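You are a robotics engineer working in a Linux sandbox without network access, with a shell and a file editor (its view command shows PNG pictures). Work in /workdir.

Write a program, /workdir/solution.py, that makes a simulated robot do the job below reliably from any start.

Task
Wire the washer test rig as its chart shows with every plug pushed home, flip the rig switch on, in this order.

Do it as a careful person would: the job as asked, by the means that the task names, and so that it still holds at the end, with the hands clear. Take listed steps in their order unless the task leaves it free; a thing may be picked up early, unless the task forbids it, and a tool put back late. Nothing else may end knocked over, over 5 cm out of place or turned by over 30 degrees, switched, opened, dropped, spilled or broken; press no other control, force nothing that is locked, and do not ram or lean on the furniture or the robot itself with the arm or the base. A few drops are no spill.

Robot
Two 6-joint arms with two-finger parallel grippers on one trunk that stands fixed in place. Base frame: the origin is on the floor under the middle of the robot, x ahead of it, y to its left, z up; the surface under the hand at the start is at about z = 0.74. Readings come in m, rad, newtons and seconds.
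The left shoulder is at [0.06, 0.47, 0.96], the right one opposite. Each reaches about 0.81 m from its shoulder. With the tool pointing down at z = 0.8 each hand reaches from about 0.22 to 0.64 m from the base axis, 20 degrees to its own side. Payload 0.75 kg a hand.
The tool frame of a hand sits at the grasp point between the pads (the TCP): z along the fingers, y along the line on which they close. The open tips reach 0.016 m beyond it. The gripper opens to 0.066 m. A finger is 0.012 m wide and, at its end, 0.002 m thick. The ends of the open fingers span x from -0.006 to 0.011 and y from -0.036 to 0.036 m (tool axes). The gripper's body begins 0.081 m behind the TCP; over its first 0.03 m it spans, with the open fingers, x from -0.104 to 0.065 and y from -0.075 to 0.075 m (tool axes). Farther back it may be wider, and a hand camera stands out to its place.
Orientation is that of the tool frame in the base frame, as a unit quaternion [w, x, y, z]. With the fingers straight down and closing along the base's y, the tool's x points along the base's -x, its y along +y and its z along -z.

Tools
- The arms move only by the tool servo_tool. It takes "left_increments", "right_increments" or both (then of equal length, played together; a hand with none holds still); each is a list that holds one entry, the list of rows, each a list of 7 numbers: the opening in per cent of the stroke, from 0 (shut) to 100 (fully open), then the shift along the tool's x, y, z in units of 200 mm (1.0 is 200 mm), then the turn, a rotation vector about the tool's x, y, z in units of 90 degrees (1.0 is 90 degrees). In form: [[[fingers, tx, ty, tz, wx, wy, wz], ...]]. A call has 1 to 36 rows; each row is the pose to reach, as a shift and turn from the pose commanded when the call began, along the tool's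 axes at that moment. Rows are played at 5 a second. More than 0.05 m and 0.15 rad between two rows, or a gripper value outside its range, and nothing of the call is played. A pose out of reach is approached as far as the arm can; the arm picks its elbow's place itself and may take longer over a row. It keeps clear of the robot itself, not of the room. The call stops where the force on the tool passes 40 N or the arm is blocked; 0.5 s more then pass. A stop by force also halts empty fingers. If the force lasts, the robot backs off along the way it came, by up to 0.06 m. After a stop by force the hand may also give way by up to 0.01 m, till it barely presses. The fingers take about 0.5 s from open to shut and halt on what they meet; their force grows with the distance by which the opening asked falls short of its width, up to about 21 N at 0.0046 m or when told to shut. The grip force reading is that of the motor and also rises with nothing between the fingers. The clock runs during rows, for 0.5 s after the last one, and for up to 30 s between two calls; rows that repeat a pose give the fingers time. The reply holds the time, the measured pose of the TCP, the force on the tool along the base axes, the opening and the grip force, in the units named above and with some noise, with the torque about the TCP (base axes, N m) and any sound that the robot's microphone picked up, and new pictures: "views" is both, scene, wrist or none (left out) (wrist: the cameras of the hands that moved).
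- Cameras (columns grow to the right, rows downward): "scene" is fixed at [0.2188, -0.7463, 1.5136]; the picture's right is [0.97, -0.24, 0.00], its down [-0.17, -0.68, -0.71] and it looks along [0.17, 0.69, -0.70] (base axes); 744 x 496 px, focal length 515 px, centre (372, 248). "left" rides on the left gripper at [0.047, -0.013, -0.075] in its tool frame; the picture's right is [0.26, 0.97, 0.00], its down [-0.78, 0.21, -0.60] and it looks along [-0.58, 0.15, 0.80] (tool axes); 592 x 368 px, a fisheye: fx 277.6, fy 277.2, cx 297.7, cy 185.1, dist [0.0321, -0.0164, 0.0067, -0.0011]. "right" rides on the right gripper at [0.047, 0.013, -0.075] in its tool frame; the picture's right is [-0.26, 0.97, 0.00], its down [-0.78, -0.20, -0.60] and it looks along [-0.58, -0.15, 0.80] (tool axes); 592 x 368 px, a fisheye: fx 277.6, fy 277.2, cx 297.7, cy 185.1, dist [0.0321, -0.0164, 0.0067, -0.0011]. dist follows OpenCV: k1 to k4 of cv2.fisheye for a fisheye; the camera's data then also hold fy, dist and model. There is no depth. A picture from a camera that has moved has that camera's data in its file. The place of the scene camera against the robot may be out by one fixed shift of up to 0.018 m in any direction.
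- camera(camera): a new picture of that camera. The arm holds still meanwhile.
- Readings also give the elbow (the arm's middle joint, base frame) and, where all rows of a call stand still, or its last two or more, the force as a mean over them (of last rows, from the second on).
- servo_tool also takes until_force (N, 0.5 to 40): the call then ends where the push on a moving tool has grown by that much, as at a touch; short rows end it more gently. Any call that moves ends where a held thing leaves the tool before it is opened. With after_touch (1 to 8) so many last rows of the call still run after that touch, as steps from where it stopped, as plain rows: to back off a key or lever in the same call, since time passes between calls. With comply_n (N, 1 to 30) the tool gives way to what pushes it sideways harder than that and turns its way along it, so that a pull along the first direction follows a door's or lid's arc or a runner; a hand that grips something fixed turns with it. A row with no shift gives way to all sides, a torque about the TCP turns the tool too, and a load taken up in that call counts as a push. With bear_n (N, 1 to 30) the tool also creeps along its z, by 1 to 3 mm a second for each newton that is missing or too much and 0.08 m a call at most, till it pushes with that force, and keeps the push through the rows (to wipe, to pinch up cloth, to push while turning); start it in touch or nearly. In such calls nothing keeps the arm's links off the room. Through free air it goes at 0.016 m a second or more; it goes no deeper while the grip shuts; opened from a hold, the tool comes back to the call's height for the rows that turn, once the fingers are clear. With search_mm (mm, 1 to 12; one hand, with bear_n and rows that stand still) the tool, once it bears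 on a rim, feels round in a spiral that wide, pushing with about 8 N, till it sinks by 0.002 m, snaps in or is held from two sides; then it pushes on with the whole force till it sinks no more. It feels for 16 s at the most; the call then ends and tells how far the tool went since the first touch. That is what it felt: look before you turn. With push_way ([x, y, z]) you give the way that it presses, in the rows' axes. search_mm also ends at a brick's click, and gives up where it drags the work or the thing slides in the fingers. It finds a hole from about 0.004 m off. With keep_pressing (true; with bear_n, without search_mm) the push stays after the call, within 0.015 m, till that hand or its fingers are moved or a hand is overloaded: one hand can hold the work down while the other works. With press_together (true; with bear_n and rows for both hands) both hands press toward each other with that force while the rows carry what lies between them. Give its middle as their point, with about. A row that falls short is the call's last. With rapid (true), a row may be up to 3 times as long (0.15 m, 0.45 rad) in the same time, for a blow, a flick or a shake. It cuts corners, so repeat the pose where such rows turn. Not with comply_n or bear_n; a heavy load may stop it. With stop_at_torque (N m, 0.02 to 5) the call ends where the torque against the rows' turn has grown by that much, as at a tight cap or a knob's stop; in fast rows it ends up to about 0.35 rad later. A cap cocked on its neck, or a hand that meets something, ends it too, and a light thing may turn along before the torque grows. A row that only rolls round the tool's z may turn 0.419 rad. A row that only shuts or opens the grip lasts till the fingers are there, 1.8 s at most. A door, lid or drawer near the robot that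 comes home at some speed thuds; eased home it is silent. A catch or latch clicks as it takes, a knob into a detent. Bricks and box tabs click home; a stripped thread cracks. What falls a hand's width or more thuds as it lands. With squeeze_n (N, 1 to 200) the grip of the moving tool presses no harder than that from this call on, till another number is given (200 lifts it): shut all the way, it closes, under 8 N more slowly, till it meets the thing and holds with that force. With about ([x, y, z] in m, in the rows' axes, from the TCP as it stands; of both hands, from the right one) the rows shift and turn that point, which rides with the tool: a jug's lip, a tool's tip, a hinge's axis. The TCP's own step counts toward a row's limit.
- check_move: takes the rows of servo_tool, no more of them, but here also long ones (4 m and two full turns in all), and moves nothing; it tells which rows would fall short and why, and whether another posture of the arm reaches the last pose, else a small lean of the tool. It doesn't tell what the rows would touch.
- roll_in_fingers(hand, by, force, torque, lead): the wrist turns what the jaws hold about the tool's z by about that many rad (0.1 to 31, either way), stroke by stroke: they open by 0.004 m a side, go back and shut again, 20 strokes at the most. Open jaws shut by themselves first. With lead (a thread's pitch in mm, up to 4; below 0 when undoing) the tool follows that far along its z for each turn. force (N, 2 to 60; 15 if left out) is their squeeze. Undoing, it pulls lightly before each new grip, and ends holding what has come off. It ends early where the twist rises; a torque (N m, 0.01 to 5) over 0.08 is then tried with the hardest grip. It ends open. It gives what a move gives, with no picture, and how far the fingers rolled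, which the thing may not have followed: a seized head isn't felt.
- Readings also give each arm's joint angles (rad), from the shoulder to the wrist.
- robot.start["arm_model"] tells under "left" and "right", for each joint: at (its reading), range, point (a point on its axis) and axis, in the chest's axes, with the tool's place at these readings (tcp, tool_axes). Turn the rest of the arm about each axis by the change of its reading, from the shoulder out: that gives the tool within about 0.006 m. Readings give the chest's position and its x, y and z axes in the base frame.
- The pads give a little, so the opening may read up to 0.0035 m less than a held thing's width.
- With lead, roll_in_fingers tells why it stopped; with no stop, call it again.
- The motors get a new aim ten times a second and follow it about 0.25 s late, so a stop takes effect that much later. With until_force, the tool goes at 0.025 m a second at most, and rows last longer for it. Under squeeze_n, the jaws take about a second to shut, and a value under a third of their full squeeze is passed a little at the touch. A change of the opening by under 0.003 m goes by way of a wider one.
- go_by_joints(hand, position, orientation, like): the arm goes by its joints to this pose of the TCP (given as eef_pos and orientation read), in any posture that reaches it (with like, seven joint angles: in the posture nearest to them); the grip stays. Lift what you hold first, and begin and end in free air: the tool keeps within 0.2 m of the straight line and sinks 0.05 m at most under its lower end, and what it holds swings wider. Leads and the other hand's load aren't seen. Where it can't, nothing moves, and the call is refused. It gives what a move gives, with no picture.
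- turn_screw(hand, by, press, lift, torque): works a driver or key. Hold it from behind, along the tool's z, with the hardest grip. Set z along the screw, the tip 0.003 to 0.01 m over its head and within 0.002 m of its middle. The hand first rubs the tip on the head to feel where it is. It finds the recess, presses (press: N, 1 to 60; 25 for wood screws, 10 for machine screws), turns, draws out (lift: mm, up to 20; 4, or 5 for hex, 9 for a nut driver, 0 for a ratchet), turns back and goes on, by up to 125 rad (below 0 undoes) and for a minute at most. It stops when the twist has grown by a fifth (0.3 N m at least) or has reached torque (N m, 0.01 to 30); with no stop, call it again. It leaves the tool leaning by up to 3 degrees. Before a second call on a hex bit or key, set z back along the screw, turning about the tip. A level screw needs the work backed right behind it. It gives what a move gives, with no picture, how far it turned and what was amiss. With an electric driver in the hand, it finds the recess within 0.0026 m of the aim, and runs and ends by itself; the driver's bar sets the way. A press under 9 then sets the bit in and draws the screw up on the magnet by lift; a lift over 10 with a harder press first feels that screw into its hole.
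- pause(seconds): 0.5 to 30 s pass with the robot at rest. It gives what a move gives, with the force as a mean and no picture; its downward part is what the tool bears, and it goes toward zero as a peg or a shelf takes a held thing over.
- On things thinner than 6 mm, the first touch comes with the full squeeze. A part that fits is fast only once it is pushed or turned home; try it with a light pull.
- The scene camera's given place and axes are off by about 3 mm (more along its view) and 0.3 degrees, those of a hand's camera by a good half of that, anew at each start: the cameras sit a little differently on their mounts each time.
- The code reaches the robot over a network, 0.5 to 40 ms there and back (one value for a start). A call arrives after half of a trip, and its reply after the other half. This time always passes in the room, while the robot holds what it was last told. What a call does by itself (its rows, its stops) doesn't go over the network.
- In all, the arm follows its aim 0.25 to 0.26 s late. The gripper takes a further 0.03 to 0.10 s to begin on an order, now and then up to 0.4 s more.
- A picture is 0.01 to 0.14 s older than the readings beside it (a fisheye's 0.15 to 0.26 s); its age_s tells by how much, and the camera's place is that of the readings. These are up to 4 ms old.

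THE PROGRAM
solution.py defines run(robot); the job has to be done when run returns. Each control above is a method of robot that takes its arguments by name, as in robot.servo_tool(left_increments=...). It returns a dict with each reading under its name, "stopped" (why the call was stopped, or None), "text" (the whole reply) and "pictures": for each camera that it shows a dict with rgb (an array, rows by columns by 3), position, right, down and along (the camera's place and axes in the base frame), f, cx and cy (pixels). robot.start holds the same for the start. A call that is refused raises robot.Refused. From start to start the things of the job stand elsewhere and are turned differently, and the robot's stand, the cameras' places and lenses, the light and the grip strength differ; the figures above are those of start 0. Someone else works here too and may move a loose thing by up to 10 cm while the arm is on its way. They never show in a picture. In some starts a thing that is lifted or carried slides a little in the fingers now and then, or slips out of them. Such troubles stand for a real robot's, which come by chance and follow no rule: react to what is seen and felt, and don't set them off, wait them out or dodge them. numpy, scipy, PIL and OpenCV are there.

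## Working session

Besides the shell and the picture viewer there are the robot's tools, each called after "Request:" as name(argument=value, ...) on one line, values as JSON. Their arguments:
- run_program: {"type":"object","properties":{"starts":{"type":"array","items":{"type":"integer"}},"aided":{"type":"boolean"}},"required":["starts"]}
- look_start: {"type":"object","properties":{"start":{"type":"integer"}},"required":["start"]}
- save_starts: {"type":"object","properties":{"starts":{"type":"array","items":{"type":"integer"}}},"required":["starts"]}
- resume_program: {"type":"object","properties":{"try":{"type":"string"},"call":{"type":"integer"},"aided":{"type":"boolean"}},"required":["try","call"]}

Start 0 reads:
t: 0.0
left_eef_pos: [0.2701, 0.1068, 1.1049]
left_orientation: [-0.002, 0.001, 1.0, 0.004]
left_force: [0.3, 0.6, 0.4]
left_ft_torque: [0.0, 0.0, 0.02]
left_opening: 0.066
left_grip_force: 0.1
left_joint angles: [1.045, 0.241, 0.0, 1.103, 0.0, 1.808, 1.044]
left_elbow: [0.1243, 0.3583, 1.2379]
right_eef_pos: [0.271, -0.1036, 1.0821]
right_orientation: [-0.003, 0.0, 1.0, -0.005]
right_force: [0.0, -0.7, 0.4]
right_ft_torque: [-0.02, 0.01, -0.01]
right_opening: 0.0662
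right_grip_force: 0.1
right_joint angles: [1.049, 0.237, 0.0, 1.185, 0.0, 1.731, 1.047]
right_elbow: [0.1245, -0.3594, 1.2362]
chest position: [0.0001, 0.0, 0.9599]
chest axes: [[1.0, 0.0, 0.0], [0.0, 1.0, 0.0], [0.0, 0.0, 1.0]]
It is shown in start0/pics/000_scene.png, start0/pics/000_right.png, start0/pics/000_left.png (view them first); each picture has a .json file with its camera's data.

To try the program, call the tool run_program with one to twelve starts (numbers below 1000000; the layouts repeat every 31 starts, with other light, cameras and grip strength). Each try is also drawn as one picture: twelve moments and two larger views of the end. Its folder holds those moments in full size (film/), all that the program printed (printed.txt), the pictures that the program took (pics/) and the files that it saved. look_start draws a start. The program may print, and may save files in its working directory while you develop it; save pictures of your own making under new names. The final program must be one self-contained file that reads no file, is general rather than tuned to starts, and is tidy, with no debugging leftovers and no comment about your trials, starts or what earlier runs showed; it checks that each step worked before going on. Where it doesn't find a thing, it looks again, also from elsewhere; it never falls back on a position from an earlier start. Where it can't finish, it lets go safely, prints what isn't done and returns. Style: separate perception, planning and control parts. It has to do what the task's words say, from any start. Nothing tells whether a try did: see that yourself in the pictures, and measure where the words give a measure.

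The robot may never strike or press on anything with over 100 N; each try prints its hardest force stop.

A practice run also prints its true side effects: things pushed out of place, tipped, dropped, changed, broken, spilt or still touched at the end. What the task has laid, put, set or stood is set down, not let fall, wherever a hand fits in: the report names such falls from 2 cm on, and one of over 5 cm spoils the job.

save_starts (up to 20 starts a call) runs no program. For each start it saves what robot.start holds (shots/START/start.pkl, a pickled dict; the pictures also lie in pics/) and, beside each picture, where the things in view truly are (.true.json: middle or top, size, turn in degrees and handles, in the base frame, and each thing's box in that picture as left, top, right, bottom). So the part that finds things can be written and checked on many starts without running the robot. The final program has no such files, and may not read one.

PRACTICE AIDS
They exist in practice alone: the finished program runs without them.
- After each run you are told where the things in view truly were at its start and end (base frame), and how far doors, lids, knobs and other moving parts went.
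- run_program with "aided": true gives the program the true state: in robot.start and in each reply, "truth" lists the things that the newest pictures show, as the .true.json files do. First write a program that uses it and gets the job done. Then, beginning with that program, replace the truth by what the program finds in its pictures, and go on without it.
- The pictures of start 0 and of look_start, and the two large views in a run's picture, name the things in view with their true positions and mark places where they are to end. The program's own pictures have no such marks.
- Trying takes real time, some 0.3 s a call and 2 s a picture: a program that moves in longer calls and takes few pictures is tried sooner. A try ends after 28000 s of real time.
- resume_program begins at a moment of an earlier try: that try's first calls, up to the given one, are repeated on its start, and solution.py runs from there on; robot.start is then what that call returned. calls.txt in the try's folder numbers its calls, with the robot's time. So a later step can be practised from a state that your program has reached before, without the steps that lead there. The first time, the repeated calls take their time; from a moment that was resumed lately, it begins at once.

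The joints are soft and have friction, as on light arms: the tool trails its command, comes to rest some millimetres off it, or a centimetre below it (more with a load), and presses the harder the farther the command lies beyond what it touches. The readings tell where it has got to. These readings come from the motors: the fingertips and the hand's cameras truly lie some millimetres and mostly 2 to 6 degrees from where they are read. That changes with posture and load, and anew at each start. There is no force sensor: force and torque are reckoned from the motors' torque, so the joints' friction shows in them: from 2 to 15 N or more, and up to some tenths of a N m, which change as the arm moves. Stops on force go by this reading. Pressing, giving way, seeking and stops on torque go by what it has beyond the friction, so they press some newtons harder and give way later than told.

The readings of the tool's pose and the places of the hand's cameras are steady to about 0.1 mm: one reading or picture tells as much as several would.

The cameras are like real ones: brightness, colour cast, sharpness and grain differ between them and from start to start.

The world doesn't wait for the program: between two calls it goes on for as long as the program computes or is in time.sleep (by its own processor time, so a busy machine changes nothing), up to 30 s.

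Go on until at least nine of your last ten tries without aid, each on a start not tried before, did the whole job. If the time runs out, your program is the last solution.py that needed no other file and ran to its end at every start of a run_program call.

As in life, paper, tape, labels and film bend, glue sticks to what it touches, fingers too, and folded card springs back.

```bash
cd /workdir && ls -laR . | head -50 && cat start0/pics/*.json; nproc; free -g; python3 -c "import sys, numpy, scipy, cv2; print(sys.version, numpy.__version__, scipy.__version__, cv2.__version__)"
```

```text
.:
total 16
drwxr-xr-x  4 agent agent 4096 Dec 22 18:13 .
drwxr-xr-x 22 root  root  4096 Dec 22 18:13 ..
drwxr-xr-x  2 agent agent 4096 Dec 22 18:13 pics
drwxr-xr-x  3 agent agent 4096 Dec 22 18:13 start0

./pics:
total 8
drwxr-xr-x 2 agent agent 4096 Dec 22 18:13 .
drwxr-xr-x 4 agent agent 4096 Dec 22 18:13 ..

./start0:
total 12
drwxr-xr-x 3 agent agent 4096 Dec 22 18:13 .
drwxr-xr-x 4 agent agent 4096 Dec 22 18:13 ..
drwxr-xr-x 2 agent agent 4096 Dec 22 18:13 pics

./start0/pics:
total 1140
drwxr-xr-x 2 agent agent   4096 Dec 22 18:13 .
drwxr-xr-x 3 agent agent   4096 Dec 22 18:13 ..
-rw-r--r-- 1 agent agent    273 Jan  1  1970 000_left.json
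-rw-r--r-- 1 agent agent 316281 Jan  1  1970 000_left.png
-rw-r--r-- 1 agent agent    274 Jan  1  1970 000_right.json
-rw-r--r-- 1 agent agent 293504 Jan  1  1970 000_right.png
-rw-r--r-- 1 agent agent    199 Jan  1  1970 000_scene.json
-rw-r--r-- 1 agent agent 530123 Jan  1  1970 000_scene.png
{"position": [0.2234, 0.0931, 1.1811], "right": [-0.2549, 0.967, 0.0104], "down": [0.7794, 0.199, 0.5942], "along": [0.5725, 0.1595, -0.8042], "f": 277.6, "cx": 297.7, "cy": 185.1, "fy": 277.2, "dist": [0.0321, -0.0164, 0.0067, -0.0011], "model": "fisheye", "age_s": 0.188}{"position": [0.2244, -0.0914, 1.158], "right": [0.2556, 0.9667, -0.012], "down": [0.7799, -0.1989, 0.5936], "along": [0.5714, -0.161, -0.8047], "f": 277.6, "cx": 297.7, "cy": 185.1, "fy": 277.2, "dist": [0.0321, -0.0164, 0.0067, -0.0011], "model": "fisheye", "age_s": 0.21}{"position": [0.2188, -0.7463, 1.5136], "right": [0.9698, -0.2437, 0.0], "down": [-0.1712, -0.6815, -0.7115], "along": [0.1734, 0.6901, -0.7026], "f": 515.3, "cx": 372.0, "cy": 248.0, "age_s": 0.061}2
               total        used        free      shared  buff/cache   available
Mem:               3           0           3           0           0           3
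Swap:              0           0           0
3.13.15 (main, Aug  5 2026, 12:25:43) [GCC 15.3.0] 2.3.5 1.16.1 4.12.0
```

View /workdir/start0/pics/000_scene.png

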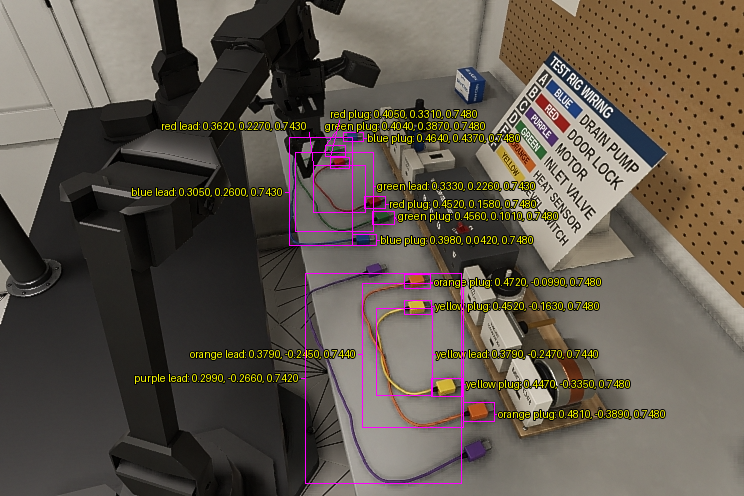

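View /workdir/start0/pics/000_right.png

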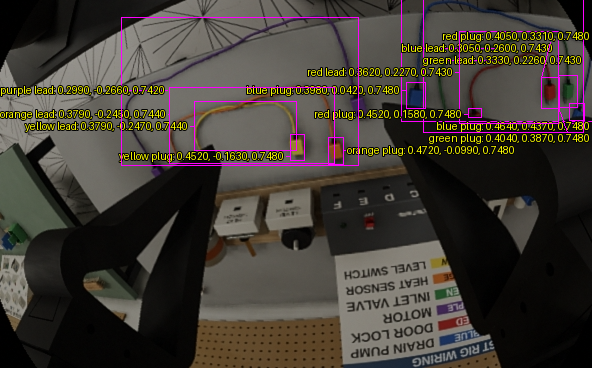

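View /workdir/start0/pics/000_left.png

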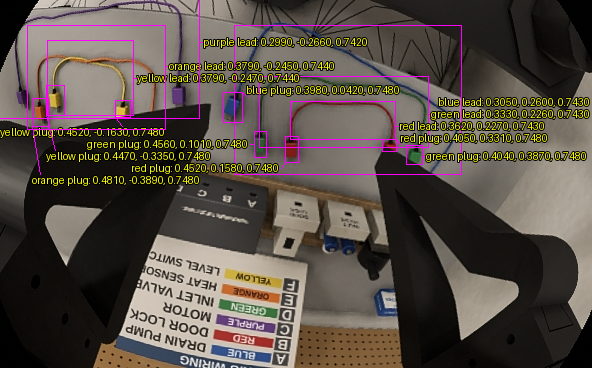

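Request:
save_starts(starts=[0,1,2,3,4,5,6,7,8,9,10,11,12,13,14,15])

```text
shots/0: start.pkl, pics/000_scene.true.json, pics/000_right.true.json, pics/000_left.true.json
shots/1: start.pkl, pics/000_scene.true.json, pics/000_right.true.json, pics/000_left.true.json
shots/2: start.pkl, pics/000_scene.true.json, pics/000_right.true.json, pics/000_left.true.json
shots/3: start.pkl, pics/000_scene.true.json, pics/000_right.true.json, pics/000_left.true.json
shots/4: start.pkl, pics/000_scene.true.json, pics/000_right.true.json, pics/000_left.true.json
shots/5: start.pkl, pics/000_scene.true.json, pics/000_right.true.json, pics/000_left.true.json
shots/6: start.pkl, pics/000_scene.true.json, pics/000_right.true.json, pics/000_left.true.json
shots/7: start.pkl, pics/000_scene.true.json, pics/000_right.true.json, pics/000_left.true.json
shots/8: start.pkl, pics/000_scene.true.json, pics/000_right.true.json, pics/000_left.true.json
shots/9: start.pkl, pics/000_scene.true.json, pics/000_right.true.json, pics/000_left.true.json
shots/10: start.pkl, pics/000_scene.true.json, pics/000_right.true.json, pics/000_left.true.json
shots/11: start.pkl, pics/000_scene.true.json, pics/000_right.true.json, pics/000_left.true.json
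shots/12: start.pkl, pics/000_scene.true.json, pics/000_right.true.json, pics/000_left.true.json
shots/13: start.pkl, pics/000_scene.true.json, pics/000_right.true.json, pics/000_left.true.json
shots/14: start.pkl, pics/000_scene.true.json, pics/000_right.true.json, pics/000_left.true.json
shots/15: start.pkl, pics/000_scene.true.json, pics/000_right.true.json, pics/000_left.true.json
```

Request:
save_starts(starts=[16,17,18,19,20,21,22,23,24,25,26,27,28,29,30])

```text
shots/16: start.pkl, pics/000_scene.true.json, pics/000_right.true.json, pics/000_left.true.json
shots/17: start.pkl, pics/000_scene.true.json, pics/000_right.true.json, pics/000_left.true.json
shots/18: start.pkl, pics/000_scene.true.json, pics/000_right.true.json, pics/000_left.true.json
shots/19: start.pkl, pics/000_scene.true.json, pics/000_right.true.json, pics/000_left.true.json
shots/20: start.pkl, pics/000_scene.true.json, pics/000_right.true.json, pics/000_left.true.json
shots/21: start.pkl, pics/000_scene.true.json, pics/000_right.true.json, pics/000_left.true.json
shots/22: start.pkl, pics/000_scene.true.json, pics/000_right.true.json, pics/000_left.true.json
shots/23: start.pkl, pics/000_scene.true.json, pics/000_right.true.json, pics/000_left.true.json
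shots/24: start.pkl, pics/000_scene.true.json, pics/000_right.true.json, pics/000_left.true.json
shots/25: start.pkl, pics/000_scene.true.json, pics/000_right.true.json, pics/000_left.true.json
shots/26: start.pkl, pics/000_scene.true.json, pics/000_right.true.json, pics/000_left.true.json
shots/27: start.pkl, pics/000_scene.true.json, pics/000_right.true.json, pics/000_left.true.json
shots/28: start.pkl, pics/000_scene.true.json, pics/000_right.true.json, pics/000_left.true.json
shots/29: start.pkl, pics/000_scene.true.json, pics/000_right.true.json, pics/000_left.true.json
shots/30: start.pkl, pics/000_scene.true.json, pics/000_right.true.json, pics/000_left.true.json
```

```bash
cd /workdir && ls -R shots/0 && cat shots/0/pics/000_scene.true.json; python3 -c "
import pickle
s=pickle.load(open('shots/0/start.pkl','rb'))
for k,v in s.items():
    if k=='pictures':
        for c,p in v.items(): print(c,{a:(b if a!='rgb' else b.shape) for a,b in p.items()})
    else: print(k,repr(v))
"; pip list 2>/dev/null; fc-list | head -30
```

```text
shots/0:
pics
start.pkl

shots/0/pics:
000_left.json
000_left.png
000_left.true.json
000_right.json
000_right.png
000_right.true.json
000_scene.json
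000_scene.png
000_scene.true.json
{"time_s": 0.0, "things": [{"name": "blue lead", "centre": [0.305, 0.26, 0.743], "corners": [[0.255, 0.076, 0.742], [0.374, 0.046, 0.748], [0.441, 0.44, 0.748], [0.314, 0.448, 0.742]], "top_z": 0.748, "box": [289, 137, 352, 245]}, {"name": "blue plug", "centre": [0.398, 0.042, 0.748], "size": [0.02, 0.016, 0.051], "yaw": -100.0, "tilt": 90, "foot_top_z": [0.74, 0.756], "box": [352, 234, 376, 245]}, {"name": "blue plug", "centre": [0.464, 0.437, 0.748], "size": [0.02, 0.016, 0.051], "yaw": -100.0, "tilt": 90, "foot_top_z": [0.74, 0.756], "box": [343, 132, 363, 141]}, {"name": "green lead", "centre": [0.333, 0.226, 0.743], "corners": [[0.301, 0.357, 0.742], [0.345, 0.096, 0.742], [0.433, 0.097, 0.748], [0.381, 0.382, 0.748]], "top_z": 0.748, "box": [295, 152, 373, 231]}, {"name": "green plug", "centre": [0.456, 0.101, 0.748], "size": [0.02, 0.016, 0.051], "yaw": -80.0, "tilt": 90, "foot_top_z": [0.74, 0.756], "box": [372, 211, 394, 224]}, {"name": "green plug", "centre": [0.404, 0.387, 0.748], "size": [0.02, 0.016, 0.051], "yaw": -80.0, "tilt": 90, "foot_top_z": [0.74, 0.756], "box": [325, 145, 345, 156]}, {"name": "red lead", "centre": [0.362, 0.227, 0.743], "corners": [[0.339, 0.301, 0.742], [0.379, 0.151, 0.742], [0.429, 0.151, 0.748], [0.383, 0.325, 0.748]], "top_z": 0.748, "box": [313, 165, 365, 212]}, {"name": "red plug", "centre": [0.452, 0.158, 0.748], "size": [0.02, 0.016, 0.051], "yaw": -75.0, "tilt": 90, "foot_top_z": [0.74, 0.756], "box": [364, 196, 385, 208]}, {"name": "red plug", "centre": [0.405, 0.331, 0.748], "size": [0.02, 0.016, 0.051], "yaw": -75.0, "tilt": 90, "foot_top_z": [0.74, 0.756], "box": [330, 157, 349, 168]}, {"name": "yellow lead", "centre": [0.379, -0.247, 0.744], "corners": [[0.375, -0.322, 0.745], [0.423,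 -0.335, 0.748], [0.428, -0.161, 0.748], [0.379, -0.17, 0.742]], "top_z": 0.748, "box": [376, 308, 432, 395]}, {"name": "yellow plug", "centre": [0.452, -0.163, 0.748], "size": [0.02, 0.016, 0.051], "yaw": -94.0, "tilt": 90, "foot_top_z": [0.74, 0.756], "box": [404, 300, 431, 314]}, {"name": "yellow plug", "centre": [0.447, -0.335, 0.748], "size": [0.02, 0.016, 0.051], "yaw": -90.0, "tilt": 90, "foot_top_z": [0.74, 0.756], "box": [431, 378, 462, 396]}, {"name": "orange lead", "centre": [0.379, -0.245, 0.744], "corners": [[0.365, -0.111, 0.742], [0.374, -0.379, 0.742], [0.457, -0.388, 0.748], [0.448, -0.1, 0.748]], "top_z": 0.748, "box": [362, 283, 463, 427]}, {"name": "orange plug", "centre": [0.472, -0.099, 0.748], "size": [0.02, 0.016, 0.051], "yaw": -88.0, "tilt": 90, "foot_top_z": [0.74, 0.756], "box": [404, 274, 430, 288]}, {"name": "orange plug", "centre": [0.481, -0.389, 0.748], "size": [0.02, 0.016, 0.051], "yaw": -91.0, "tilt": 90, "foot_top_z": [0.74, 0.756], "box": [463, 402, 494, 421]}, {"name": "purple lead", "centre": [0.299, -0.266, 0.742], "corners": [[0.257, -0.077, 0.742], [0.304, -0.452, 0.742], [0.429, -0.451, 0.748], [0.375, -0.054, 0.748]], "top_z": 0.748, "box": [305, 273, 461, 483]}]}stopped None
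text 't: 0.0\nleft_eef_pos: [0.2701, 0.1068, 1.1049]\nleft_orientation: [-0.002, 0.001, 1.0, 0.004]\nleft_force: [0.3, 0.6, 0.4]\nleft_ft_torque: [0.0, 0.0, 0.02]\nleft_opening: 0.066\nleft_grip_force: 0.1\nleft_joint angles: [1.045, 0.241, 0.0, 1.103, 0.0, 1.808, 1.044]\nleft_elbow: [0.1243, 0.3583, 1.2379]\nright_eef_pos: [0.271, -0.1036, 1.0821]\nright_orientation: [-0.003, 0.0, 1.0, -0.005]\nright_force: [0.0, -0.7, 0.4]\nright_ft_torque: [-0.02, 0.01, -0.01]\nright_opening: 0.0662\nright_grip_force: 0.1\nright_joint angles: [1.049, 0.237, 0.0, 1.185, 0.0, 1.731, 1.047]\nright_elbow: [0.1245, -0.3594, 1.2362]\nchest position: [0.0001, 0.0, 0.9599]\nchest axes: [[1.0, 0.0, 0.0], [0.0, 1.0, 0.0], [0.0, 0.0, 1.0]]'
t 0.0
left_eef_pos [0.2701, 0.1068, 1.1049]
left_orientation [-0.002, 0.001, 1.0, 0.004]
left_force [0.3, 0.6, 0.4]
left_ft_torque [0.0, 0.0, 0.02]
left_opening 0.066
left_grip_force 0.1
left_joint angles [1.045, 0.241, 0.0, 1.103, 0.0, 1.808, 1.044]
left_elbow [0.1243, 0.3583, 1.2379]
right_eef_pos [0.271, -0.1036, 1.0821]
right_orientation [-0.003, 0.0, 1.0, -0.005]
right_force [0.0, -0.7, 0.4]
right_ft_torque [-0.02, 0.01, -0.01]
right_opening 0.0662
right_grip_force 0.1
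right_joint angles [1.049, 0.237, 0.0, 1.185, 0.0, 1.731, 1.047]
right_elbow [0.1245, -0.3594, 1.2362]
chest position [0.0001, 0.0, 0.9599]
chest axes [[1.0, 0.0, 0.0], [0.0, 1.0, 0.0], [0.0, 0.0, 1.0]]
scene {'position': array([ 0.2188, -0.7463,  1.5136]), 'right': array([ 0.9698, -0.2437,  0.    ]), 'down': array([-0.1712, -0.6815, -0.7115]), 'along': array([ 0.1734,  0.6901, -0.7026]), 'f': 515.3, 'cx': 372.0, 'cy': 248.0, 'age_s': 0.061, 'rgb': (496, 744, 3)}
right {'position': array([ 0.2244, -0.0914,  1.158 ]), 'right': array([ 0.2556,  0.9667, -0.012 ]), 'down': array([ 0.7799, -0.1989,  0.5936]), 'along': array([ 0.5714, -0.161 , -0.8047]), 'f': 277.6, 'cx': 297.7, 'cy': 185.1, 'fy': 277.2, 'dist': array([ 0.0321, -0.0164,  0.0067, -0.0011]), 'model': 'fisheye', 'age_s': 0.21, 'rgb': (368, 592, 3)}
left {'position': array([0.2234, 0.0931, 1.1811]), 'right': array([-0.2549,  0.967 ,  0.0104]), 'down': array([0.7794, 0.199 , 0.5942]), 'along': array([ 0.5725,  0.1595, -0.8042]), 'f': 277.6, 'cx': 297.7, 'cy': 185.1, 'fy': 277.2, 'dist': array([ 0.0321, -0.0164,  0.0067, -0.0011]), 'model': 'fisheye', 'age_s': 0.188, 'rgb': (368, 592, 3)}
arm_model {'left': {'at': [1.04615, 0.24033, 0.0, 1.10357, -0.00035, 1.80834, 1.04441], 'range': [[-3.05433, 3.05433], [-1.81514, 1.22173], [0.0, 0.0], [0.03491, 3.10669], [-3.05433, 3.05433], [-1.8326, 2.19911], [-3.05433, 3.05433]], 'point': [[0.06, 0.47, -0.048], [0.06, 0.47, 0.0], [0.06, 0.47, 0.0], [0.1247, 0.3581, 0.2772], [0.2223, 0.1895, 0.3222], [0.2711, 0.1051, 0.3447], [0.2706, 0.1061, 0.24]], 'axis': [[0.0, 0.0, -1.0], [0.8655, 0.5008, 0.0], [0.0, 0.0, 0.0], [0.8655, 0.5008, 0.0], [-0.488, 0.8434, -0.2249], [0.8655, 0.5009, 0.0003], [0.005, -0.0094, 0.9999]], 'slides': [False, False, False, False, False, False, False],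 'tcp': [0.2702, 0.107, 0.145], 'tool_axes': [[-1.0, 0.0009, 0.0043], [0.001, 1.0, 0.0094], [-0.0042, 0.0094, -0.9999]]}, 'right': {'at': [1.04859, 0.23789, 0.0, 1.18508, -0.00017, 1.73067, 1.04702], 'range': [[-3.05433, 3.05433], [-1.81514, 1.22173], [0.0, 0.0], [0.03491, 3.10669], [-3.05433, 3.05433], [-1.8326, 2.19911], [-3.05433, 3.05433]], 'point': [[0.06, -0.47, -0.0481], [0.06, -0.47, 0.0], [0.06, -0.47, 0.0], [0.1241, -0.3586, 0.2775], [0.2228, -0.1871, 0.307], [0.2721, -0.1014, 0.3217], [0.2715, -0.1025, 0.217]], 'axis': [[0.0, 0.0, 1.0], [-0.8667, 0.4988, 0.0], [0.0, 0.0, 0.0], [-0.8667, 0.4988, 0.0], [0.4933, 0.8573, 0.1474], [-0.8667, 0.4988, -0.0001], [-0.0058, -0.0104, -0.9999]], 'slides': [False, False, False, False, False, False, False], 'tcp': [0.271, -0.1035, 0.122], 'tool_axes': [[-1.0, -0.0007, 0.0051], [-0.0008, 0.9999, -0.0104], [-0.005, -0.0104, -0.9999]]}}bash: fc-list: command not found
```

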